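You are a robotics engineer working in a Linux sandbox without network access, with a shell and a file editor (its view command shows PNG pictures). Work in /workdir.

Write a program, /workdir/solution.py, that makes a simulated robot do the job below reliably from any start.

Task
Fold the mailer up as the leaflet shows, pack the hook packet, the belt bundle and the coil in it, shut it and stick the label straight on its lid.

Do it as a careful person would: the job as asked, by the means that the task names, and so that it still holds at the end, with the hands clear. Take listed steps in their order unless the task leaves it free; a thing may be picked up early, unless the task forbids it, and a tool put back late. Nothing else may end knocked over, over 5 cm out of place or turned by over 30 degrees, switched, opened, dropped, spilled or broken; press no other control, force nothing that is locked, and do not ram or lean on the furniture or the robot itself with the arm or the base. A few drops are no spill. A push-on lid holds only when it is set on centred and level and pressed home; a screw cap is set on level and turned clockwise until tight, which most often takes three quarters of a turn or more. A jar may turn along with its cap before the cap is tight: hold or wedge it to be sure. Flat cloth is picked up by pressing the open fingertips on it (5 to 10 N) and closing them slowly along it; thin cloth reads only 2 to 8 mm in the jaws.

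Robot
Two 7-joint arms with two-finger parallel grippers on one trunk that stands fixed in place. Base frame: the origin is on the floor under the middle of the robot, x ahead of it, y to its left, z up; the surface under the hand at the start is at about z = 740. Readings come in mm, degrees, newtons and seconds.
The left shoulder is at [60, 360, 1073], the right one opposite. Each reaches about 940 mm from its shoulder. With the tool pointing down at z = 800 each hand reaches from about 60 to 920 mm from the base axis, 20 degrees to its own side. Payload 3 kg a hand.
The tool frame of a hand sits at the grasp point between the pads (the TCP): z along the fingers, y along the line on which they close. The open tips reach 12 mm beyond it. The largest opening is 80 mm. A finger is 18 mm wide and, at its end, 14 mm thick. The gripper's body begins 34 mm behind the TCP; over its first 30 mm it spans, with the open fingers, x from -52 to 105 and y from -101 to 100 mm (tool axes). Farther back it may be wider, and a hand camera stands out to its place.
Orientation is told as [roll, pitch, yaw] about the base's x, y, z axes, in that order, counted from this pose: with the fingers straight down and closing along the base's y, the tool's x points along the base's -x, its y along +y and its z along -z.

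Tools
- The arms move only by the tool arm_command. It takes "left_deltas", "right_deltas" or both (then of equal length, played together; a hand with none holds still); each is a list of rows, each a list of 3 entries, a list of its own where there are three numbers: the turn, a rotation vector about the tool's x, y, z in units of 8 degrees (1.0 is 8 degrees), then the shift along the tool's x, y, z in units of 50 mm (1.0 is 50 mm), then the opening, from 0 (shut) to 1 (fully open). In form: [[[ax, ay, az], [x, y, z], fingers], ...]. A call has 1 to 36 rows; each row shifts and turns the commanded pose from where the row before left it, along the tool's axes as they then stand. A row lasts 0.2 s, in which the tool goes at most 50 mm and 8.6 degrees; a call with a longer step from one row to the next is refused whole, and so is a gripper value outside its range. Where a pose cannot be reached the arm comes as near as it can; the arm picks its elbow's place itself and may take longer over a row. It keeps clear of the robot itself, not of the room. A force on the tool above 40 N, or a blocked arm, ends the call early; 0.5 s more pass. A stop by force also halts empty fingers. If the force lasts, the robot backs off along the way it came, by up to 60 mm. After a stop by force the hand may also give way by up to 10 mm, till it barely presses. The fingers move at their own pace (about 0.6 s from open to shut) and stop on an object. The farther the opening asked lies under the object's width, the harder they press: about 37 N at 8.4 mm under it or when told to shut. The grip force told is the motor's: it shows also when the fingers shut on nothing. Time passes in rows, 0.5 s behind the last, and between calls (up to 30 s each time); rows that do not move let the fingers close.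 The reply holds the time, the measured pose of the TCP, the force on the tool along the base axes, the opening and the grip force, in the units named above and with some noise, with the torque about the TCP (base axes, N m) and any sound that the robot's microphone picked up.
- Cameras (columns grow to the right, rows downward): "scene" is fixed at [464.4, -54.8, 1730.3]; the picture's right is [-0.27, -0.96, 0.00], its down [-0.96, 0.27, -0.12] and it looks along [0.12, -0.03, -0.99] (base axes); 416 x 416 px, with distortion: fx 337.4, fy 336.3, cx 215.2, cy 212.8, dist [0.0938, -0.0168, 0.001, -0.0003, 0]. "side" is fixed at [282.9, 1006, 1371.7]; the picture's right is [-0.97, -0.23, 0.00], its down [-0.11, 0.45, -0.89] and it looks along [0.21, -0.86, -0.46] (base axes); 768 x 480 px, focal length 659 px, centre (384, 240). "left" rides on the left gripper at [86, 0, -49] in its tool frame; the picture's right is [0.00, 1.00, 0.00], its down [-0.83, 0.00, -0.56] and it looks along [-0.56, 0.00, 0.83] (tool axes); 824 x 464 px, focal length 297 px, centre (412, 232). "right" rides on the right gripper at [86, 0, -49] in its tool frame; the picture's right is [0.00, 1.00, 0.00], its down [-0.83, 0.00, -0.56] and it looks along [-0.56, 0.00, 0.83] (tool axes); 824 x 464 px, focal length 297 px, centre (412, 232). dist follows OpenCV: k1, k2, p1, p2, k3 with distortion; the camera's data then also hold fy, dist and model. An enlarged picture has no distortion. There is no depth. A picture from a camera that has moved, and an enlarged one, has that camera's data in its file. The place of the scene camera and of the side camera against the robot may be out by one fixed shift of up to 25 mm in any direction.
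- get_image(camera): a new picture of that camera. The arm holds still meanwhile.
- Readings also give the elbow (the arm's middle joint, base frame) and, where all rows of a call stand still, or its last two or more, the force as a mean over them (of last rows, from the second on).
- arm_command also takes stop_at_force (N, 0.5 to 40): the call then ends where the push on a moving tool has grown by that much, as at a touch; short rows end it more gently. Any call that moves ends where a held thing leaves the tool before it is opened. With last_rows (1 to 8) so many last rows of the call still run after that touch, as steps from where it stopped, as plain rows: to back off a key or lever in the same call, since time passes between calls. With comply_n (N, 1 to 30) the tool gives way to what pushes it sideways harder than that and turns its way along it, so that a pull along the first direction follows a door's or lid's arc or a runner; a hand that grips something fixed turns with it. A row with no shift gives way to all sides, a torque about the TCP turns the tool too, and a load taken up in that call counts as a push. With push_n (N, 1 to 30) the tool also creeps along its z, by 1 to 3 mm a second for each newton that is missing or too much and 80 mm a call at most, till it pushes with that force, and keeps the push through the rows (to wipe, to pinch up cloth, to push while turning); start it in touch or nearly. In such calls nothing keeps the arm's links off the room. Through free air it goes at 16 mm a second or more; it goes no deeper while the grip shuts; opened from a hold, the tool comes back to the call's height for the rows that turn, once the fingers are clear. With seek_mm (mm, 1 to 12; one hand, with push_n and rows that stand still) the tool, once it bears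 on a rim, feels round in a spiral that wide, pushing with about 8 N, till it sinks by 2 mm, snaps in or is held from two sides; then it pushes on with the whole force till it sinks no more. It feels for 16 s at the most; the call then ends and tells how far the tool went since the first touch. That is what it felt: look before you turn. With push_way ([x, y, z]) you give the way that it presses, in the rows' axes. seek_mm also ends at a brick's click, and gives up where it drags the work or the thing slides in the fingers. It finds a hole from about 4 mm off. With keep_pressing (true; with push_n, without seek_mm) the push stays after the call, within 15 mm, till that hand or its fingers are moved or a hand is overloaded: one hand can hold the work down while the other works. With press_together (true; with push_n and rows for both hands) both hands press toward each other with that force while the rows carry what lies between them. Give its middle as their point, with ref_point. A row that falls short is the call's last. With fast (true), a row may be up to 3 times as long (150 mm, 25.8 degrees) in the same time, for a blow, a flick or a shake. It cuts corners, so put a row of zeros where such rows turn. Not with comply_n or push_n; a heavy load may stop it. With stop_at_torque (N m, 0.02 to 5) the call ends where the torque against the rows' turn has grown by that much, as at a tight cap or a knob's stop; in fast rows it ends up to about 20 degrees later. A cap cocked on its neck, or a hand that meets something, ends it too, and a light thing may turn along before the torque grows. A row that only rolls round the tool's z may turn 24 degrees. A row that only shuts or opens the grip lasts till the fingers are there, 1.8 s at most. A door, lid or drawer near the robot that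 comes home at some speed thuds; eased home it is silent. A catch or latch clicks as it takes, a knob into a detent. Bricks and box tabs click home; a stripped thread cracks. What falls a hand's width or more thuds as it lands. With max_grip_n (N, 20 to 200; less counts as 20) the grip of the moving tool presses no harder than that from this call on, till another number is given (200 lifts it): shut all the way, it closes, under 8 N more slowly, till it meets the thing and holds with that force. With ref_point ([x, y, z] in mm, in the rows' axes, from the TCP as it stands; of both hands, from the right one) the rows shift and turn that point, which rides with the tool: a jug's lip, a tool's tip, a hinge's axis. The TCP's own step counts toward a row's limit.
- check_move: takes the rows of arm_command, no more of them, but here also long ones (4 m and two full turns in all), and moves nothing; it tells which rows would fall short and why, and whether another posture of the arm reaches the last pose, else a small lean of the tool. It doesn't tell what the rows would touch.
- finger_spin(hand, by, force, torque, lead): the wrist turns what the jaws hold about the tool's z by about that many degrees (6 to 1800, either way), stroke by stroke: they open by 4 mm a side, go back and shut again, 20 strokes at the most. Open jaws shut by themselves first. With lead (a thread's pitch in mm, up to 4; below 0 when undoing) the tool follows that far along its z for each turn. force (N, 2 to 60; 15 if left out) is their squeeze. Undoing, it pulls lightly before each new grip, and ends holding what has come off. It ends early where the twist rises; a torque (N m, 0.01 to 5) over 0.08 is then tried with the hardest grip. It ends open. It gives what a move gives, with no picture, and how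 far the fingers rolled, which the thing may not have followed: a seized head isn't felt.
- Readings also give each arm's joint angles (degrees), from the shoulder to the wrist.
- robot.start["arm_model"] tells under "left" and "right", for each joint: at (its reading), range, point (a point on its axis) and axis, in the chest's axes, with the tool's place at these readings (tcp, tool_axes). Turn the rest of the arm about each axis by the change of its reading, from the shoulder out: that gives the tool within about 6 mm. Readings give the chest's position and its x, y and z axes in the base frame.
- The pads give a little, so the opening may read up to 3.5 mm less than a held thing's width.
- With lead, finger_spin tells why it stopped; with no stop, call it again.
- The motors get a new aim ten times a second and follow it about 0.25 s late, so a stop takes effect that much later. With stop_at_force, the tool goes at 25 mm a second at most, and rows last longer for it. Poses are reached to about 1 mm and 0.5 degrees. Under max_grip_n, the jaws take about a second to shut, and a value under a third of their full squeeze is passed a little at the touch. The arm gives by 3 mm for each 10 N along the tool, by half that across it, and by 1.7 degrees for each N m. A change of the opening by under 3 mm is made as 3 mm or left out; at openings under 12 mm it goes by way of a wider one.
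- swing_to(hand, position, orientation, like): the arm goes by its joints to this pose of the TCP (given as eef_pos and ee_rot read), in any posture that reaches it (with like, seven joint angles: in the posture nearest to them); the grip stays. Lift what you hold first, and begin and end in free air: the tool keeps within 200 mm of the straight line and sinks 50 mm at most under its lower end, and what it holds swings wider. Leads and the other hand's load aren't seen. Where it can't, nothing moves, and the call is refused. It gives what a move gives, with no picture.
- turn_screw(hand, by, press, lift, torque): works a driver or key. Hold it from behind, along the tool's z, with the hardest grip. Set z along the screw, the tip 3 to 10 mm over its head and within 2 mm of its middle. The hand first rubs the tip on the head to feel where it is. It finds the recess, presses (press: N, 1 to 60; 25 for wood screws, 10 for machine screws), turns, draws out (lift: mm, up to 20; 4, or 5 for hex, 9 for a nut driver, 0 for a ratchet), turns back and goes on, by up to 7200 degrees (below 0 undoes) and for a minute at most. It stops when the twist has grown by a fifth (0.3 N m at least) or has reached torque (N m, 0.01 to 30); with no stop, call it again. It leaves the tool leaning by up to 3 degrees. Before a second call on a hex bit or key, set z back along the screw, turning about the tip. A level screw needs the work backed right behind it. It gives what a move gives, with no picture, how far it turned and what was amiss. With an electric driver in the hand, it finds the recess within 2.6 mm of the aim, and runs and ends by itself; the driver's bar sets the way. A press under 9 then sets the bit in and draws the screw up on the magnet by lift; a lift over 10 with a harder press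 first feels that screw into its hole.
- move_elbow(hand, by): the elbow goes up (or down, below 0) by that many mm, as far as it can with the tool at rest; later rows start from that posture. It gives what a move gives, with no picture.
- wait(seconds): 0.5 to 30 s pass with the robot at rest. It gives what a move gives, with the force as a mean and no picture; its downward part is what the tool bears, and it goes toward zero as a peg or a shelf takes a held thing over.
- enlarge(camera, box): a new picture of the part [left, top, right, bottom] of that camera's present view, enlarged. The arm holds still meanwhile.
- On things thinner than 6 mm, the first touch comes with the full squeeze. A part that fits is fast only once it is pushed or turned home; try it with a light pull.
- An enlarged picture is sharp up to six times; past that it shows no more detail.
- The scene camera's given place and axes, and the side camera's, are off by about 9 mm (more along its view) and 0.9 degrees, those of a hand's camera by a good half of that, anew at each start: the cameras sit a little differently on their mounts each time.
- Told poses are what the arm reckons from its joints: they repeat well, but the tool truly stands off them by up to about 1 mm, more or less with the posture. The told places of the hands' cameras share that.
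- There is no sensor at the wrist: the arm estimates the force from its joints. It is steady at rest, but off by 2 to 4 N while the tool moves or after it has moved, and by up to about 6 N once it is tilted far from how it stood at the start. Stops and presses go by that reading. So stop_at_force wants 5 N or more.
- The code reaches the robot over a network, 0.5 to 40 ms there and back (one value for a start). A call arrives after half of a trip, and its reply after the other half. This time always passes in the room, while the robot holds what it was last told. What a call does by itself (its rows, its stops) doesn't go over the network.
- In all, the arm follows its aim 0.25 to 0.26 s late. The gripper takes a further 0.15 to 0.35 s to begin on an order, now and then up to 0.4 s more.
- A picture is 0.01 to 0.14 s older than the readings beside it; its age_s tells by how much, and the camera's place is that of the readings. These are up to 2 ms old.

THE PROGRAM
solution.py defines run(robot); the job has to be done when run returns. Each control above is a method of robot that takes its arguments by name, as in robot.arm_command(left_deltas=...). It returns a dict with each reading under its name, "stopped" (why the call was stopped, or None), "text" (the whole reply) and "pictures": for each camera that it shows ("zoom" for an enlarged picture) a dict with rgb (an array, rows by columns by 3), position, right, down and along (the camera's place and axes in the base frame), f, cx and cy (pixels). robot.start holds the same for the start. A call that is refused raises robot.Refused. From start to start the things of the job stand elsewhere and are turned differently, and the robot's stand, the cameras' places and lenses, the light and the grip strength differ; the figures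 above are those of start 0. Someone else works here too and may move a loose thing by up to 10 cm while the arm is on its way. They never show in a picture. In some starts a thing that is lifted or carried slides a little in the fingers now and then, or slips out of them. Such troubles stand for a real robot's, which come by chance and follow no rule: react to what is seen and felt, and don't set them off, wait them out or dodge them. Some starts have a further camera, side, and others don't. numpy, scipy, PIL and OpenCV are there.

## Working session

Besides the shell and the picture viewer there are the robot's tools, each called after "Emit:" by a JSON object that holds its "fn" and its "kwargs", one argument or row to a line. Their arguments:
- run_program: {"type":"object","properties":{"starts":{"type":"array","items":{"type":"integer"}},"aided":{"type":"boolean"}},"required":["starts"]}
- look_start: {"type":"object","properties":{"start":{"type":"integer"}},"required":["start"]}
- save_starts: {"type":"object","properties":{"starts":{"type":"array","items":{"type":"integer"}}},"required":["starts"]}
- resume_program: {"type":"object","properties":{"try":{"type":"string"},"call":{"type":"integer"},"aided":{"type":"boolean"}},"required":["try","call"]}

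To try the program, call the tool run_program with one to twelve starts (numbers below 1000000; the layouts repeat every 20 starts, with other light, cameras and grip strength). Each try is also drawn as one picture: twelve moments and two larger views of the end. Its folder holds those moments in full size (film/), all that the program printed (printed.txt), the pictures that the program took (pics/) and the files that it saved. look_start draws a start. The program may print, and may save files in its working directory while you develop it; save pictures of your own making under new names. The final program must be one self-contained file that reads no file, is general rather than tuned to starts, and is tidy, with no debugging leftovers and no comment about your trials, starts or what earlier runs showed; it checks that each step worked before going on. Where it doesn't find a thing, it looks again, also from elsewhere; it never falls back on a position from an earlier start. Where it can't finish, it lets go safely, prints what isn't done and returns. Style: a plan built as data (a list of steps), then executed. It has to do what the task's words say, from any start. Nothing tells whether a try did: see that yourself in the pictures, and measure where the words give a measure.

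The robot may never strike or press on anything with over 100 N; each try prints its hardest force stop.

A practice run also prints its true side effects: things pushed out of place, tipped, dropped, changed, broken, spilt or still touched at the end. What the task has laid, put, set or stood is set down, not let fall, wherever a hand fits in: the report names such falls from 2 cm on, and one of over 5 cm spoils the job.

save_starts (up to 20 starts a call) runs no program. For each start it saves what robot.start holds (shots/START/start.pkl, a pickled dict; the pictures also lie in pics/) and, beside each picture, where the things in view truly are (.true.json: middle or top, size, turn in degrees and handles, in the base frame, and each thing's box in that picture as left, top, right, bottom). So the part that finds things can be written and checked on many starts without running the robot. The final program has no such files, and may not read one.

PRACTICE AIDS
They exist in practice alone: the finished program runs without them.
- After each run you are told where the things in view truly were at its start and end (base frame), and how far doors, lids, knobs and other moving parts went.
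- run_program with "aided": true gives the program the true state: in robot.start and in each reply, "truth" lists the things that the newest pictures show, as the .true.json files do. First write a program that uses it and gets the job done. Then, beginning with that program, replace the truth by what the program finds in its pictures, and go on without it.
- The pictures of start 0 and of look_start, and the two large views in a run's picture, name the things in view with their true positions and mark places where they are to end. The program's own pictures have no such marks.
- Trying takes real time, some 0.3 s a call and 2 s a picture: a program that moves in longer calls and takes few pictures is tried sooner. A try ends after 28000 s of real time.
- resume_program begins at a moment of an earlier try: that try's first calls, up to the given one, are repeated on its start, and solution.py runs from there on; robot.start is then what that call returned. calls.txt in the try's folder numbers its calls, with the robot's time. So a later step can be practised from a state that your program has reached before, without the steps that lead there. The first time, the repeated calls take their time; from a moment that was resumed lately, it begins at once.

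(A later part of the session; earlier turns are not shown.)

```bash
cd /workdir && wc -l src/*.py
```

```text
  336 src/a_motion.py
  169 src/b_model.py
  314 src/c_vision.py
  355 src/d_job.py
  442 src/e_steps.py
   77 src/f_plan.py
 1693 total
```

```bash
cd /workdir && cat src/a_motion.py src/b_model.py
```

```text
"""Folds a die-cut mailer, packs three things in it, shuts it and labels it."""
import re
from contextlib import suppress
from dataclasses import dataclass, field, replace
from functools import partial
from itertools import groupby, product
from typing import Callable

import cv2
import numpy as np
from scipy.optimize import least_squares
from scipy.spatial.transform import Rotation

LEFT, RIGHT = -1, 1
HANDS = {LEFT: "left", RIGHT: "right"}
UP = np.array([0.0, 0.0, 1.0])
TIP = 12.0           # the fingertips reach this far beyond the TCP
OPEN = 80.0          # largest opening
NEAR, FAR = -1, 1
CAMERA, CAMERA_AXIS = np.array([86.0, 0.0, -49.0]), np.array([-0.56, 0.0, 0.83])
TOOL_DOWN = np.diag([-1.0, 1.0, -1.0])
CAMERA_MIDDLE = {LEFT: 125.0, RIGHT: 235.0}   # middle of the wrist's range, as the heading of the hand's camera
ELBOW_UP = (10, -12, 0, 136, 15, 54, -45)     # joint angles of either arm as it looks at the work place
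ELBOW_OUT = (-65, 65, 85, 135, -50, 88, -45)
ELBOW_IN = (70, 55, -80, 135, 45, 85, -45)
SHOULDERS = {side: np.array([60.0, -360.0 * side, 1073.0]) for side in HANDS}
BENCH = 740.3
JOLT, SNAP = "passed its limit", "left the tool"   # from the reasons for which a call is stopped


class Failed(Exception):
    """A step did not come off."""


# ---------------------------------------------------------------- geometry

def turn(vector):
    """The rotation matrix of a rotation vector in degrees."""
    return Rotation.from_rotvec(np.asarray(vector, float), degrees=True).as_matrix()


def turn_of(matrix):
    return Rotation.from_matrix(matrix).as_rotvec(degrees=True)


def about_x(angle):
    return turn([angle, 0, 0])


def about_y(angle):
    return turn([0, angle, 0])


def about_z(angle):
    return turn([0, 0, angle])


def ray(angle):
    return np.array([np.cos(np.radians(angle)), np.sin(np.radians(angle))])


def heading(vector):
    return np.degrees(np.arctan2(vector[1], vector[0]))


def wrap(angle, period=360.0):
    return (angle + period / 2) % period - period / 2


def norm(vector):
    return np.linalg.norm(vector, axis=-1)


def tool(camera, lean=0.0, toward=0.0):
    """Tool axes: fingers down, the camera standing out at one heading, the hand's top leaning toward another."""
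    return turn([*(lean * ray(toward + 90)), 0]) @ about_z(camera + 180) @ TOOL_DOWN


def split_tool(axes, side):
    """Tool axes as [lean about x, lean about y, camera heading], the heading within that wrist's range."""
    normal = np.cross(UP, -axes[:, 2])
    lean = normal / max(norm(normal), 1e-9) * np.degrees(np.arctan2(norm(normal), -axes[2, 2]))
    camera = heading((turn(lean).T @ axes)[:, 0])
    return np.array([*lean[:2], CAMERA_MIDDLE[side] + wrap(camera - CAMERA_MIDDLE[side])])


def join_tool(parts):
    return turn([*parts[:2], 0]) @ tool(parts[2])


@dataclass
class Way:
    """A waypoint of one hand: TCP, tool axes, opening in mm; what is None stays as it is."""
    point: np.ndarray = None
    axes: np.ndarray = None
    gap: float = None
    rows: int = 1

    def back(self, distance):
        """This waypoint drawn back along the fingers."""
        return replace(self, point=self.point - distance * self.axes[:, 2])


@dataclass
class Frame:
    """A place with axes of its own."""
    origin: np.ndarray
    axes: np.ndarray

    @property
    def yaw(self):
        return heading(self.axes[:, 0])

    def point(self, local):
        return np.asarray(local, float) @ self.axes.T + self.origin

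    def local(self, point):
        return (np.asarray(point, float) - self.origin) @ self.axes

    def moved(self, *shift):
        return Frame(self.point(shift), self.axes)

    def turned(self, rotation, pivot):
        """This frame after a rotation about a point, both told in its own axes."""
        return Frame(self.point(np.subtract(pivot, rotation @ pivot)), self.axes @ rotation)

    def way(self, local, axes, gap=None, at=(0, 0, TIP), rows=1):
        """The waypoint that brings the tool's point `at` to a place in this frame."""
        axes = self.axes @ axes
        return Way(self.point(local) - axes @ np.asarray(at, float), axes, gap, rows)

    def carrying(self, way, goal, rows=1):
        """Where a waypoint that rides with this frame comes when the frame moves to a goal."""
        return goal.way(self.local(way.point), self.axes.T @ way.axes, at=(0, 0, 0), rows=rows)


def level(x, y, yaw, height=0.0):
    """A level frame on or above the bench."""
    return Frame(np.array([x, y, BENCH + height]), about_z(yaw))


def cramp(side, way):
    """By how many mm the wrist would come nearer to its shoulder than the bent elbow likes."""
    x, y, z = (SHOULDERS[side] - way.point) @ way.axes
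    return max(0.0, 228 - np.hypot(np.hypot(x, y) - 88, z + 207))


def uncramped(side, way):
    """The waypoint with the hand's top leaning away from the shoulder as far as the arm needs."""
    if way.point is None or way.axes is None:
        return way
    outward = ray(heading(way.point - SHOULDERS[side]) + 90)
    ways = (replace(way, axes=turn([*(lean * outward), 0]) @ way.axes) for lean in range(40))
    return next((leaning for leaning in ways if not cramp(side, leaning)), way)


def lookout(frame, target, camera, tilt, distance):
    """The waypoint from which the hand's camera, tilted off the vertical toward a heading, looks at a target."""
    return frame.way(target, tool(camera, 34 - tilt, camera + 180), OPEN, at=CAMERA + distance * CAMERA_AXIS)


def finger_way(frame, finger, local, axes, gap, up=0.0, rows=1):
    """Places the inner face of the finger on the side -1 or 1 of the frame's second axis, `up` above its tip."""
    return frame.way(local, axes, gap, at=(0, finger * np.sign(axes[1, 1]) * gap / 2, TIP - up), rows=rows)


# ---------------------------------------------------------------- arms

def eased(length, top, gentle):
    """Shares of a stretch for its rows: short steps at both ends, none over `top`."""
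    count = 1
    while True:
        rank = np.minimum(np.arange(count) + 1.4, np.arange(count)[::-1] + 1.0)
        steps = np.minimum(top, gentle * rank ** 1.2)
        if steps.sum() >= length:
            return np.cumsum(steps) / steps.sum()
        count += 1


class Arms:
    """Moves the hands through waypoints given in the base frame."""

    def __init__(self, robot):
        self.robot = robot
        self.last = dict(robot.start)
        self.aim = {side: self.pose(side) for side in HANDS}
        self.gap = {side: min(OPEN, self.width(side)) for side in HANDS}
        self.clicks = 0

    def note(self, reply):
        self.last.update(reply)
        self.clicks += sum(line.count("click") for line in reply["text"].splitlines() if line.startswith("heard"))
        return reply

    def read(self, side, name):
        return np.array(self.last[f"{HANDS[side]}_{name}"], float)

    def pose(self, side):
        axes = Rotation.from_euler("xyz", self.read(side, "ee_rot"), degrees=True).as_matrix()
        return self.read(side, "eef_pos"), axes @ TOOL_DOWN

    def tip(self, side):
        point, axes = self.pose(side)
        return point + TIP * axes[:, 2]

    def width(self, side):
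        return float(self.read(side, "width"))

    def miss(self, side):
        """How far the hand stands from its aim, in mm; a degree counts as a millimetre."""
        (point, axes), (aim, aim_axes) = self.pose(side), self.aim[side]
        return max(norm(point - aim), norm(turn_of(axes.T @ aim_axes)))

    def poses(self, paths):
        """The (TCP, axes, opening) of each row for each hand; the hands reach their n-th waypoints together."""
        now = {side: (*self.aim[side], self.gap[side]) for side in paths}
        rows = {side: [] for side in paths}
        for index in range(max(map(len, paths.values()))):
            legs, length, least = {}, 0.0, 1
            for side, path in paths.items():
                way = path[index] if index < len(path) else Way()
                point, axes, gap = now[side]
                now[side] = tuple(old if new is None else new
                                  for old, new in zip(now[side], (way.point, way.axes, way.gap)))
                parts = split_tool(axes, side)
                change = split_tool(now[side][1], side) - parts
                legs[side] = (point, now[side][0] - point, parts, change)
                length = max(length, norm(legs[side][1]), 5.6 * np.hypot(norm(change[:2]), change[2]))
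                least = max(least, way.rows)
            shares = eased(length, 40.0, 12.0)
            if len(shares) < least:
                shares = np.arange(1, least + 1) / least
            for side, (point, shift, parts, change) in legs.items():
                rows[side] += [(point + k * shift, join_tool(parts + k * change), now[side][2]) for k in shares]
        return rows

    def play(self, rows, **options):
        """Sends rows of poses in one call; gives the reason if it was stopped."""
        for side, poses in rows.items():
            options[f"{HANDS[side]}_deltas"] = deltas = []
            for point, axes, gap in poses:
                before, before_axes = self.aim[side]
                deltas.append([(turn_of(before_axes.T @ axes) / 8).tolist(),
                               (before_axes.T @ (point - before) / 50).tolist(), float(np.clip(gap / OPEN, 0, 1))])
                self.aim[side], self.gap[side] = (point, axes), gap
        stopped = self.note(self.robot.arm_command(**options))["stopped"]
        if stopped:
            self.aim = {side: self.pose(side) for side in HANDS}
        return stopped

    def send(self, paths, despite=(), **options):
        """Plays the paths, going on twice at most after stops of the given kinds; gives the reason if it ends early."""
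        rows, resumed = self.poses(paths), 0
        while count := max(map(len, rows.values())):
            resting = {side: [(*self.aim[side], self.gap[side])] * count for side in HANDS}
            stopped = self.play({side: poses[:36] for side, poses in rows.items()}, **options)
            if not stopped:
                rows = {side: poses[36:] for side, poses in rows.items()}
            elif resumed < 2 and any(kind in stopped for kind in despite):
                rows, done, resumed = {**resting, **rows}, int(re.search(r"row (\d+)", stopped)[1]), resumed + 1
                rejoin = self.poses({side: [Way(*poses[done - 1], rows=4)] for side, poses in rows.items()})
                rows = {side: rejoin[side] + poses[done:] for side, poses in rows.items()}
            else:
                return stopped
        return None

    def work(self, paths, despite=(JOLT,)):
        """A move that touches things on its way; card that snaps over may jolt the hand."""
        stopped = self.send(paths, despite)
        if stopped:
            raise Failed(stopped)

    def travel(self, paths):
        """A move that ends in free air, where the hands have to arrive."""
        self.work({side: [uncramped(side, way) for way in path] for side, path in paths.items()}, despite=())
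        goals = {side: Way(*self.aim[side]) for side in paths}
        for attempt in range(3):
            late = [side for side in paths if self.miss(side) > 1.8]
            if not late:
                return
            if attempt:
                self.aim.update({side: self.pose(side) for side in late})
            self.work({side: [goals[side], Way()] for side in late}, despite=())
        if any(self.miss(side) > 4 for side in paths):
            raise Failed("a hand did not get where it was sent")

    def swing(self, side, posture):
        """Goes to the hand's aim by the joints, in the posture nearest to the given one."""
        point, axes = self.aim[side]
        angles = Rotation.from_matrix(axes @ TOOL_DOWN).as_euler("xyz", degrees=True)
        with suppress(self.robot.Refused):
            self.note(self.robot.swing_to(hand=HANDS[side], position=point.tolist(),
                                          orientation=angles.tolist(), like=list(posture)))

    def visit(self, ways):
        """Goes to waypoints high over the bench; an arm that has wound itself up swings there anew."""
        ways = {side: uncramped(side, way) for side, way in ways.items()}
        self.send({side: [way, Way()] for side, way in ways.items()})
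        for side, way in ways.items():
            if norm(self.pose(side)[0] - way.point) > 15:
                self.aim[side] = (way.point, way.axes)
                self.swing(side, ELBOW_UP)
                self.aim[side] = self.pose(side)

    def bear_down(self, side, give=5.5):
        """Lowers a hand until its arm gives by so many mm, at about 3 N each; returns the pose in which it rests."""
        for _ in range(4):
            point = self.aim[side][0]
            missing = give - (self.pose(side)[0] - point)[2]
            if missing < 1:
                break
            self.work({side: [Way(point - missing * UP, rows=4)]})
        return Way(self.aim[side][0] + give * UP, self.aim[side][1])

    def take(self, side, way):
        """Comes in along the fingers and shuts them on card."""
        self.travel({side: [way.back(80), way]})
        self.work({side: [Way(gap=20, rows=3), Way(gap=0, rows=5)]})
        self.check_grip(side)

    def check_grip(self, side):
        if self.width(side) < 1.2:
            raise Failed("there is no card in the fingers")

    def leave(self, side, gap=30, distance=70):
        """Opens the fingers and draws them back."""
        self.work({side: [Way(gap=gap, rows=4)]})
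        self.travel({side: [Way(*self.aim[side]).back(distance)]})

    def wait(self, seconds):
        self.note(self.robot.wait(seconds=seconds))

    def picture(self, camera, box=None):
        if box is None:
            return self.note(self.robot.get_image(camera=camera))["pictures"][camera]
        return self.note(self.robot.enlarge(camera=camera, box=[int(v) for v in box]))["pictures"]["zoom"]


# ---------------------------------------------------------------- the mailer

CARD = 3.0
BOX_HEIGHT = 72.0


def both_halves(points):
    """The outline that is made of these points and their mirror images across the middle line."""
    return points + [(-u, v) for u, v in points[::-1]]


def panels():
    """Each panel of the flat blank as (parent, heading away from its crease, the crease's distance, outline).

    The mailer's frame has its origin under the middle of the base, u to the right and v toward the lid."""
    corner = [(67 + 20 * np.cos(a), 271 + 20 * np.sin(a)) for a in np.radians([0, 22, 45, 68, 90])]
    notch = [(11 * np.cos(a), -122 + 11 * np.sin(a)) for a in np.radians([0, 35, 70])]
    ear = [(100, 58), (149.5, 58), (149.5, 105), (125, 119), (100, 121)]
    table = {
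        "base": (None, 0, 0, both_halves([(103, -54), (103, 54)])),
        "front": ("base", -90, 54, both_halves([(100, -54), (100, -122)] + notch)),
        "back": ("base", 90, 54, both_halves([(100, 54), (100, 123)])),
        "lid": ("back", 90, 123, both_halves([(92, 123), (92, 228)])),
        "flap": ("lid", 90, 228, both_halves([(87, 228)] + corner)),
    }
    for side in HANDS:
        for name, parent, reach, outline in [
            ("wing", "lid", 92, [(92, 125.5), (113, 132), (135, 150), (151, 170.5), (151, 200.5), (92, 221.5)]),
            ("front ear", "front", 100, [(u, -v) for u, v in ear]),
            ("back ear", "back", 100, ear),
            ("outer", "base", 103, [(103, -55.5), (172, -55.5), (172, 55.5), (103, 55.5)]),
            ("top", ("outer", side), 172, [(172, -51), (179, -51), (179, 51), (172, 51)]),
            ("inner", ("top", side), 179, [(179, -51), (246.5, -48.5), (246.5, 48.5), (179, 51)]),
        ]:
            table[name, side] = (parent, 90 - 90 * side, reach, [(side * u, v) for u, v in outline])
    return table


PANELS = panels()


def folded(panel, folds):
    """Rotation and shift that take a panel's points from the flat blank to where these folds put them."""
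    parent, outward, reach, _ = PANELS[panel]
    if parent is None:
        return np.eye(3), np.zeros(3)
    rotation, shift = folded(parent, folds)
    crease = np.array([*(reach * ray(outward)), CARD / 2])
    own = turn([*(folds.get(panel, 0.0) * ray(outward - 90)), 0])
    return rotation @ own, rotation @ (crease - own @ crease) + shift


def panel_point(panel, flat, folds):
    """Where a point (u, v, height over the middle of the card) of a panel lies in the mailer's frame."""
    rotation, shift = folded(panel, folds)
    return (np.asarray(flat, float) + [0, 0, CARD / 2]) @ rotation.T + shift


def edgewise(inward, camera):
    """Tool axes that lie in a panel's plane, with the fingers and the camera at these headings."""
    x, z = np.array([*ray(camera), 0]), np.array([*ray(inward), 0])
    return np.column_stack([x, np.cross(z, x), z])


@dataclass(frozen=True)
class Pinch:
    """A hold on a panel: the fingertips' place and the headings of fingers and camera, all as in the flat blank."""
    panel: object
    spot: tuple
    inward: float
    camera: float

    def way(self, frame, folds, gap=0, rows=1):
        axes = folded(self.panel, folds)[0] @ edgewise(self.inward, self.camera)
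        return frame.way(panel_point(self.panel, [*self.spot, 0], folds), axes, gap, rows=rows)


@dataclass
class Mailer:
    """Where the mailer lies and how far each crease is folded, in degrees."""
    frame: Frame
    folds: dict = field(default_factory=dict)

    def angle(self, crease):
        return self.folds.get(crease, 0.0)

    def slab(self, panel):
        """The frame in which a panel has the coordinates that it had in the flat blank."""
        rotation, shift = folded(panel, self.folds)
        return Frame(self.frame.point(shift), self.frame.axes @ rotation)

    def slabs(self):
        return [self.slab(panel) for panel in PANELS]


def along_outline(outline, step):
    """Points spread along a closed outline, and its direction at each."""
    points, directions = [], []
    for start, end in zip(outline, np.roll(outline, -1, axis=0)):
        count = max(1, round(norm(end - start) / step))
        points += [start + (end - start) * (index + 0.5) / count for index in range(count)]
        directions += [(end - start) / norm(end - start)] * count
    return np.array(points), np.array(directions)


class Body:
    """Convex slabs of one thickness, with points along the rims of both faces of each."""

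    def __init__(self, outlines, thickness, step, dark_edges=False):
        self.thickness, self.dark_edges = thickness, dark_edges
        self.corners, rims, tangents, owners = [], [], [], []
        for index, outline in enumerate(outlines):
            outline = np.array(outline, float)
            points, directions = along_outline(outline, step)
            self.corners.append(np.array([(u, v, z) for z in (0, thickness) for u, v in outline]))
            for z in {0, thickness}:
                rims.append(np.insert(points, 2, z, axis=1))
                tangents.append(np.insert(directions, 2, 0, axis=1))
                owners += [index] * len(points)
        self.rim, self.tangent, self.owner = np.vstack(rims), np.vstack(tangents), np.array(owners)

    def rim_points(self, slabs, ahead=0.0):
        axes, origins = np.array([slab.axes for slab in slabs]), np.array([slab.origin for slab in slabs])
        return np.einsum("nij,nj->ni", axes[self.owner], self.rim + ahead * self.tangent) + origins[self.owner]


def rectangle(half_u, half_v):
    return both_halves([(half_u, -half_v), (half_u, half_v)])


def circle(radius):
    return [radius * ray(angle) for angle in range(0, 360, 12)]


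@dataclass(frozen=True)
class Item:
    """A thing to pack: its colour as shares of red, green and blue, its size, and its place across the mailer."""
    name: str
    colour: tuple
    length: float
    width: float
    place: float

    @property
    def round(self):
        return self.length == self.width

    @property
    def grip(self):
        """The height of the fingertips over the item's foot."""
        return 4.0 if self.round else 7.0

    @property
    def body(self):
        outline = circle(self.width / 2) if self.round else rectangle(self.length / 2, self.width / 2)
        return Body([outline], ITEM_HEIGHT, 3.0)


ITEM_HEIGHT = 16.0
ITEMS = [Item("belt bundle", (0.19, 0.50, 0.31), 54.0, 54.0, 46.5),
         Item("coil", (0.59, 0.30, 0.11), 52.0, 52.0, -46.5),
         Item("hook packet", (0.18, 0.31, 0.51), 70.0, 40.0, 0.0)]
CARD_COLOUR = (0.41, 0.333, 0.257)
BLANK = Body([outline for *_, outline in PANELS.values()], CARD, 6.0, dark_edges=True)
LABEL = Body([rectangle(30, 45)], 0.0, 3.0)
LABEL_HEIGHT = 75.0  # of the label on its feeder
FEEDER = np.array(both_halves([(30, -45), (60, -21), (60, 97)]), float)   # with the label, in the label's frame
```

```bash
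cd /workdir && cat src/d_job.py
```

```text
# ---------------------------------------------------------------- the bench and what is on it

ROBOT_FRONT = 185.0  # the blank must not come nearer to the robot
OVERHANG = 11.0      # of the blank over the bench's edge, where its front wall is lifted
MIDDLE = 40.0        # from the middle of the base toward the lid: the point that the blank is turned about
SURVEY = [(520, 130, 90, 22), (420, 190, 0, 25), (620, 190, 180, 25), (400, 400, 0, 25), (650, 380, 180, 25)]

# Rectangles ((u from, to), (v from, to)) in the mailer's frame.
BLANK_ZONES = [((-250, 250), (-54, 54)), ((-150, 150), (-122, 210)), ((-88, 88), (210, 291))]
HAND_ZONES = [((0, 305), (-120, 170)), ((0, 430), (-35, 35))]   # where the right hand is as low as the feeder
BOX_ZONES = [((-110, 160), (-60, 130))]                         # the folded box with its open lid
WORK_ZONE = ((-300, 300), (-500, 300))                          # where no loose thing may lie


def distance_to(zone, frame, points):
    """How far points on the bench lie from a rectangle of a frame; below zero inside it."""
    low, high = np.transpose(zone)
    local = (points[..., :2] - frame.origin[:2]) @ frame.axes[:2, :2]
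    beyond = np.maximum(low - local, local - high)
    return norm(np.maximum(beyond, 0)) + np.minimum(beyond.max(axis=-1), 0)


class Job:
    """What is known of the bench and of the things on it."""

    def __init__(self, robot):
        self.arms = Arms(robot)
        self.eyes = Eyes(self.arms)
        self.mailer = self.label = self.feeder = None
        self.items, self.packed, self.doubts = {}, set(), {}
        self.edge = self.back = self.bare = self.spot = None
        self.locked, self.labelled = set(), False

    @property
    def place(self):
        """Where the mailer is worked on."""
        return level(*self.spot, -90)

    @property
    def flat_place(self):
        """The same as long as the lid lies flat and needs room."""
        return level(min(self.spot[0], self.back - 300), self.spot[1], -90)

    @property
    def edge_place(self):
        return level(self.edge - OVERHANG + 122, self.spot[1], -90)

    def expect(self, folds, doubt=12.0):
        """Notes what creases should now be like; the next look measures them."""
        self.mailer.folds.update(folds)
        self.doubts.update(dict.fromkeys(folds, doubt))

    def settle(self, creases):
        """Notes that these creases are held square by the box itself."""
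        self.mailer.folds.update(dict.fromkeys(creases, 90.0))
        self.doubts = {crease: doubt for crease, doubt in self.doubts.items() if crease not in creases}

    def views(self, ways):
        self.arms.visit(ways)
        return [self.eyes.view(side) for side in ways]

    def look(self):
        """Draws both hands back to the mailer's sides and finds it anew."""
        middle, views = level(*self.mailer.frame.point((0, MIDDLE, 0))[:2], -90), []
        for swing in (0, 35, -35):
            views += self.views({side: lookout(middle, (0, 0, 45), 90 - side * (90 + swing), 48, 430)
                                 for side in HANDS})
            if self.find_mailer(views):
                return
        raise Failed("the mailer is not to be found")

    def find_mailer(self, views):
        mailer, share = self.eyes.mailer(views, self.mailer, self.doubts)
        if share < 0.6:
            flat = self.mailer.angle("back") < 20 and self.eyes.blank(views)
            guess = Mailer(flat.frame, self.mailer.folds) if flat else self.mailer
            mailer, share = self.eyes.mailer(views, guess, self.doubts, 6.0 if flat else 50.0)
        if share >= 0.6:
            self.mailer, self.doubts = mailer, {}
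        return share >= 0.6

    def hover(self, side, way):
        """Sends a hand to way(mailer's frame), and anew while the other hand sees that the mailer has been moved."""
        for _ in range(5):
            before = self.mailer
            self.arms.travel({side: [way(before.frame)]})
            self.find_mailer([self.eyes.view(-side)])
            if norm(self.mailer.frame.origin - before.frame.origin) < 6:
                self.mailer = before
                return before.frame
        raise Failed("the mailer does not stay where it is seen")

    def crowding(self, frame, zones, margin=30.0):
        """Grows as these zones of a frame come within the margin of the feeder."""
        return max(0.0, margin - min(distance_to(zone, frame, self.feeder).min() for zone in zones)) ** 2

    def blank_crowding(self, frame):
        """Grows as the flat blank comes near the feeder, the leaflet or the robot."""
        x = frame.point([(u, v, 0) for us, vs in BLANK_ZONES for u in us for v in vs])[:, 0]
        return self.crowding(frame, BLANK_ZONES) + max(0.0, x.max() + 10 - self.back, ROBOT_FRONT - x.min()) ** 2

    def let_go(self):
        """Sets down what the hands carry, opens them and lifts them clear, wherever they are."""
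        arms = self.arms
        for side in sorted(HANDS, key=lambda side: arms.width(side) < 5):
            arms.aim[side] = arms.pose(side)
            if arms.tip(side)[2] < BENCH + 220:
                if arms.gap[side] == 0 and arms.width(side) > 30:
                    arms.send({side: [Way(np.array([*arms.aim[side][0][:2], BENCH + TIP + 5]))]}, stop_at_force=7)
                arms.send({side: [Way(gap=min(OPEN, arms.width(side) + 30), rows=4)]})
                clear = Way(*arms.aim[side]).back(50)
                arms.send({side: [clear, Way(np.array([*clear.point[:2], BENCH + 260]))]})


def survey(job):
    """Finds the blank, the things to pack, the label and the bounds of the free bench."""
    eyes, views = job.eyes, []
    for count, (x, y, camera, tilt) in enumerate(SURVEY, 1):
        views += job.views({side: lookout(level(x, -side * y, 0), (0, 0, 0), -side * camera, tilt, 420)
                            for side in HANDS})
        blank = count >= 3 and eyes.blank(views)
        job.mailer = blank and eyes.calibrate(views, blank)
        if job.mailer:
            job.edge, job.back, job.bare = eyes.front_edge(views), eyes.back_limit(views, job.mailer), eyes.bare(views)
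            job.label = eyes.label(views, job.edge)
            job.items = {item: eyes.item(views, item) for item in ITEMS}
            if job.label and all(job.items.values()):
                job.feeder = job.label.point(np.insert(along_outline(FEEDER, 20)[0], 2, 0, axis=1))
                job.spot = choose_spot(job)
                return
    raise Failed("not everything was found")


def choose_spot(job):
    """The work place nearest to the middle at which blank and hands keep clear of the feeder."""
    def cost(spot):
        job.spot = spot
        return (job.crowding(job.place, HAND_ZONES, 15) + job.crowding(job.edge_place, BLANK_ZONES)
                + job.crowding(job.flat_place, BLANK_ZONES) + 0.2 * abs(spot[0] - 480) + 0.1 * abs(spot[1]))

    nearest = max(460, job.edge + 115)
    return min(((x, y) for x in nearest + np.arange(0, 50, 10) for y in range(-20, 220, 10)), key=cost)


def choose_lid_spot(job):
    """The same for the folded box, which needs less room, while the hands have to reach farther for its lid."""
    nearest = max(450, job.edge + 85)
    return min(((x, y) for x in nearest + np.arange(0, 40, 10) for y in range(-10, 220, 10)),
               key=lambda spot: job.crowding(level(*spot, -90), BOX_ZONES) + 0.1 * norm(np.subtract(spot, (465, -10))))


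# ---------------------------------------------------------------- sliding the flat blank

SKIM = 1.0                         # height of fingertips that push the flat card
CORNER = np.array([159.0, 69.5])   # of a shut hand that stands between an ear and a side wall


@dataclass(frozen=True)
class Cage:
    """Shut fingers in two opposite inner corners of the blank; the right hand's corner has these signs of u and v."""
    u: int
    v: int

    def way(self, side, frame, slack, z, rows=1):
        corner = side * (CORNER + slack) * (self.u, self.v)
        return frame.way((*corner, z), tool(90 - 90 * side * self.u), 0, rows=rows)

    def cost(self, job, frames):
        """Low if the hands stay side by side and clear of the feeder while the blank goes through these frames."""
        zones = [np.sort(np.array(zone) * [[side * self.u], [side * self.v]])
                 for side in HANDS for zone in (((109, 190), (-32, 171)), ((190, 264), (54, 85)))]
        apart = np.array([-2 * frame.axes[1, :2] @ (CORNER * (self.u, self.v)) for frame in frames])
        cramped = sum(cramp(side, self.way(side, frame, 0, 10)) ** 2 for side in HANDS for frame in frames)
        return (sum(3 * job.crowding(frame, zones, 25) for frame in frames) + cramped
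                + 100 * (np.maximum(110 - apart, 0) ** 2).sum() + 0.02 * (350 - apart.min()))


CAGES = [Cage(u, v) for u in (1, -1) for v in (1, -1)]


def pose_of(frame):
    """The x and y of the blank's middle, and its yaw within half a turn of facing the robot."""
    return (*frame.point((0, MIDDLE, 0))[:2], wrap(frame.yaw + 90) - 90)


def between(job, poses, step):
    """Frames of the blank along straight legs between poses, a step apart at most."""
    legs = [np.linspace(start, end, int(norm((end - start) * (1, 1, 5.6)) / step) + 2)[1:]
            for start, end in zip(np.array(poses), np.array(poses[1:]))]
    return [level(*pose).moved(0, -MIDDLE, 0) for pose in np.vstack([poses[:1], *legs])]


def plan_slide(job):
    """The legs, as (cage, start, end), that take the blank to a free place, turn it there and bring it to the edge."""
    start, goal = pose_of(job.mailer.frame), pose_of(job.edge_place)

    def plan(centre):
        poses = [start, (*centre, start[2]), (*centre, np.clip(start[2], -178, -2)), (*centre, -90), goal]
        legs = [leg for leg in zip(poses, poses[1:]) if norm(np.subtract(*leg)) > 4] or [(start, goal)]
        frames = [between(job, leg, 60) for leg in legs]
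        costs = [{cage: cage.cost(job, stretch) for cage in CAGES} for stretch in frames]
        total, cages = min(((sum(map(dict.get, costs, cages)) + 100 * len(list(groupby(cages))), cages)
                            for cages in product(CAGES, repeat=len(legs))), key=lambda option: option[0])
        total += sum(map(job.blank_crowding, sum(frames, []))) + 0.3 * norm(np.diff(poses, axis=0)[:, :2]).sum()
        return total, [(cage, *leg) for cage, leg in zip(cages, legs)]

    centres = [(x, y) for x in np.arange(max(goal[0], 440), 640, 40) for y in range(-120, 240, 40)]
    return min(map(plan, [start[:2], goal[:2]] + centres), key=lambda option: option[0])[1]


def at_edge(job):
    frame, goal = job.mailer.frame, job.edge_place
    u, v, _ = goal.local(frame.point((FRONT_PINCH.spot[0], -122, 0)))
    return abs(u - FRONT_PINCH.spot[0]) < 15 and abs(v + 122) < 4 and abs(wrap(frame.yaw - goal.yaw)) < 4


def slide_blank(job):
    """Makes the next stroke of the blank's way to the bench's edge."""
    arms, eyes = job.arms, job.eyes
    cage, legs = next(groupby(plan_slide(job), key=lambda leg: leg[0]))
    start = job.mailer.frame
    frames = between(job, [pose_of(start)] + [end for *_, end in legs], 11.5)
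    arms.travel({side: [cage.way(side, start, 9, z) for z in (110, 9)] for side in HANDS})
    seen, share = eyes.mailer([eyes.view(side) for side in HANDS], job.mailer, {})
    if share < 0.35 or norm(seen.frame.origin - start.origin) > 6:
        raise Failed("the blank is not between the fingers")
    arms.work({side: [cage.way(side, start, 7, SKIM, rows=6), Way()] for side in HANDS})
    if max(arms.tip(side)[2] for side in HANDS) > BENCH + CARD - 0.7:
        raise Failed("a finger stands on the blank")
    job.mailer.frame = frames[-1]
    arms.work({side: [cage.way(side, start, 0, SKIM, rows=3)] + [cage.way(side, frame, 0, SKIM) for frame in frames]
               + [Way(rows=2)] for side in HANDS})
    arms.travel({side: [cage.way(side, frames[-1], 5, z) for z in (4, 110)] for side in HANDS})


# ---------------------------------------------------------------- the things to pack

CARRY = 26.0         # things are carried this low, to be safe if they slip


def in_the_way(job):
    """A test for points on the bench: would a thing there be hit by the blank or by the hands that fold it?"""
    frames = [frame for _, *leg in plan_slide(job) for frame in between(job, leg, 50)]

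    def test(points, margin=0.0):
        swept = np.min([distance_to(zone, frame, points) for frame in frames for zone in BLANK_ZONES], axis=0)
        return (swept < 50 + margin) | (distance_to(WORK_ZONE, job.place, points) < margin)
    return test


def way_is_clear(job):
    return not in_the_way(job)(np.array([frame.origin for frame in job.items.values()])).any()


def clear_the_way(job):
    """Moves the things that are in the way to the nearest bare places on the left."""
    arms, blocked = job.arms, in_the_way(job)
    cells = GRID[::4, ::4]
    roomy = cv2.distanceTransform(np.uint8(job.bare), cv2.DIST_L2, 5)[::4, ::4] * CELL > 45
    places = cells[roomy & (cells[..., 0] < min(700, job.back - 80)) & (cells[..., 1] > job.spot[1])]
    places = places[~blocked(places, 12.0) & (norm(places - SHOULDERS[LEFT][:2]) > 320)]
    for item in sorted(ITEMS, key=lambda item: -job.items[item].origin[1]):
        if blocked(job.items[item].origin):
            frame = pick(job, item)
            room = np.min([norm(places - job.items[other].origin[:2]) for other in ITEMS if other != item], axis=0)
            goal = min(zip(norm(places - frame.origin[:2]) + 10 * np.maximum(105 - room, 0), map(tuple, places)))[1]
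            job.items[item] = goal = level(*goal, frame.yaw)
            held = Way(*arms.aim[LEFT])
            arms.travel({LEFT: [frame.carrying(held, goal)]})
            check_item(job, item)
            arms.work({LEFT: [frame.carrying(held, goal.moved(0, 0, 0.5 - CARRY), rows=8)]})
            arms.leave(LEFT, item.width + 18, 60)


def over_item(job, item, z, gap=None, rows=1):
    """The upright left hand over an item, turned so that the fingers have room and the hand keeps off the mailer."""
    frame, others = job.items[item], np.array([job.items[other].origin for other in ITEMS if other != item])
    standing = BLANK.rim_points(job.mailer.slabs())
    standing = standing[standing[:, 2] > BENCH + 35]

    def cost(camera):
        hand = level(*frame.origin[:2], camera)
        fingers = distance_to(((-9, 9), (-item.width / 2 - 25, item.width / 2 + 25)), hand, others).min() - 35
        body = min(distance_to(zone, hand, standing).min(initial=100)
                   for zone in (((-50, 31), (-101, 101)), ((0, 105), (-16, 16))))
        return max(0, 10 - fingers) + max(0, 20 - body) + 0.02 * abs(camera - 135)

    cameras = range(0, 250, 15) if item.round else [frame.yaw + turns * 180 for turns in (-1, 0, 1, 2)]
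    camera = min((camera for camera in cameras if -10 <= camera <= 260), key=cost)
    return level(*frame.origin[:2], 0).way((0, 0, z), tool(camera), gap, rows=rows)


def search_item(job, item):
    """Looks for an item around the place where it last was."""
    around, views = level(*job.items[item].origin[:2], 0), []
    for camera in (90, 180, 10):
        views += job.views({LEFT: lookout(around, (0, 0, 0), camera, 22, 380)})
        frame = job.eyes.item(views, item)
        if frame:
            return frame
    raise Failed(f"the {item.name} is not to be found")


def pick(job, item):
    """Lifts an item a little with the left hand; gives the frame in which it lay."""
    arms, over = job.arms, partial(over_item, job, item)
    for _ in range(5):
        arms.travel({LEFT: [over(120, OPEN), over(55)]})
        before, seen = job.items[item], job.eyes.item([job.eyes.view(LEFT)], item)
        job.items[item] = seen or search_item(job, item)
        if seen and norm(seen.origin - before.origin) < 8:
            arms.travel({LEFT: [over(30, item.width + 22)]})
            arms.work({LEFT: [over(item.grip, rows=7), Way(gap=0, rows=5), over(item.grip + CARRY, rows=3)]})
            check_item(job, item)
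            return seen
    raise Failed(f"the {item.name} does not stay where it is seen")


def check_item(job, item):
    if abs(job.arms.width(LEFT) - item.width) > 6:
        raise Failed(f"the {item.name} is not in the fingers")


def pack(job, item):
    """Sets an item down in the mailer; a round one is then nudged toward its side wall."""
    arms, frame, side = job.arms, job.mailer.frame, np.sign(item.place)
    axes, z = about_y(-15 * side) @ tool(-90), 17 if side else 28

    def way(u, height, gap=None, rows=1):
        return frame.way((u, 2, height), axes, gap, rows=rows)

    pick(job, item)
    job.items[item] = level(*frame.point((-240, -5, 0))[:2], frame.yaw + 90)
    arms.travel({LEFT: [frame.way((-240, -5, item.grip + CARRY), tool(-90))]})
    check_item(job, item)
    arms.travel({LEFT: [frame.way((-200, -5, 105), tool(-90))]})
    frame = job.hover(LEFT, lambda frame: frame.way((0.6 * item.place, 2, 105), axes))
    check_item(job, item)
    arms.travel({LEFT: [way(0.8 * item.place, 70)]})
    arms.work({LEFT: [way(item.place, z, rows=8), Way(gap=item.width + 6, rows=4)]})
    if side:
        arms.work({LEFT: [way(item.place + 3 * side, z + 1, item.width - 8, 4),
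                          way(item.place - 2 * side, z + 4, item.width + 4, 3)]})
    arms.travel({LEFT: [way(0.8 * item.place, 70), way(0.6 * item.place, 110)]})


def look_inside(job):
    """Sees from above what lies in the mailer."""
    frame = job.mailer.frame
    job.arms.travel({LEFT: [frame.way((0, 5, 150), tool(-90), OPEN)]})
    job.packed = job.eyes.contents(job.eyes.view(LEFT), frame)
    job.items.update(dict.fromkeys(job.packed, frame))
    job.look()
```

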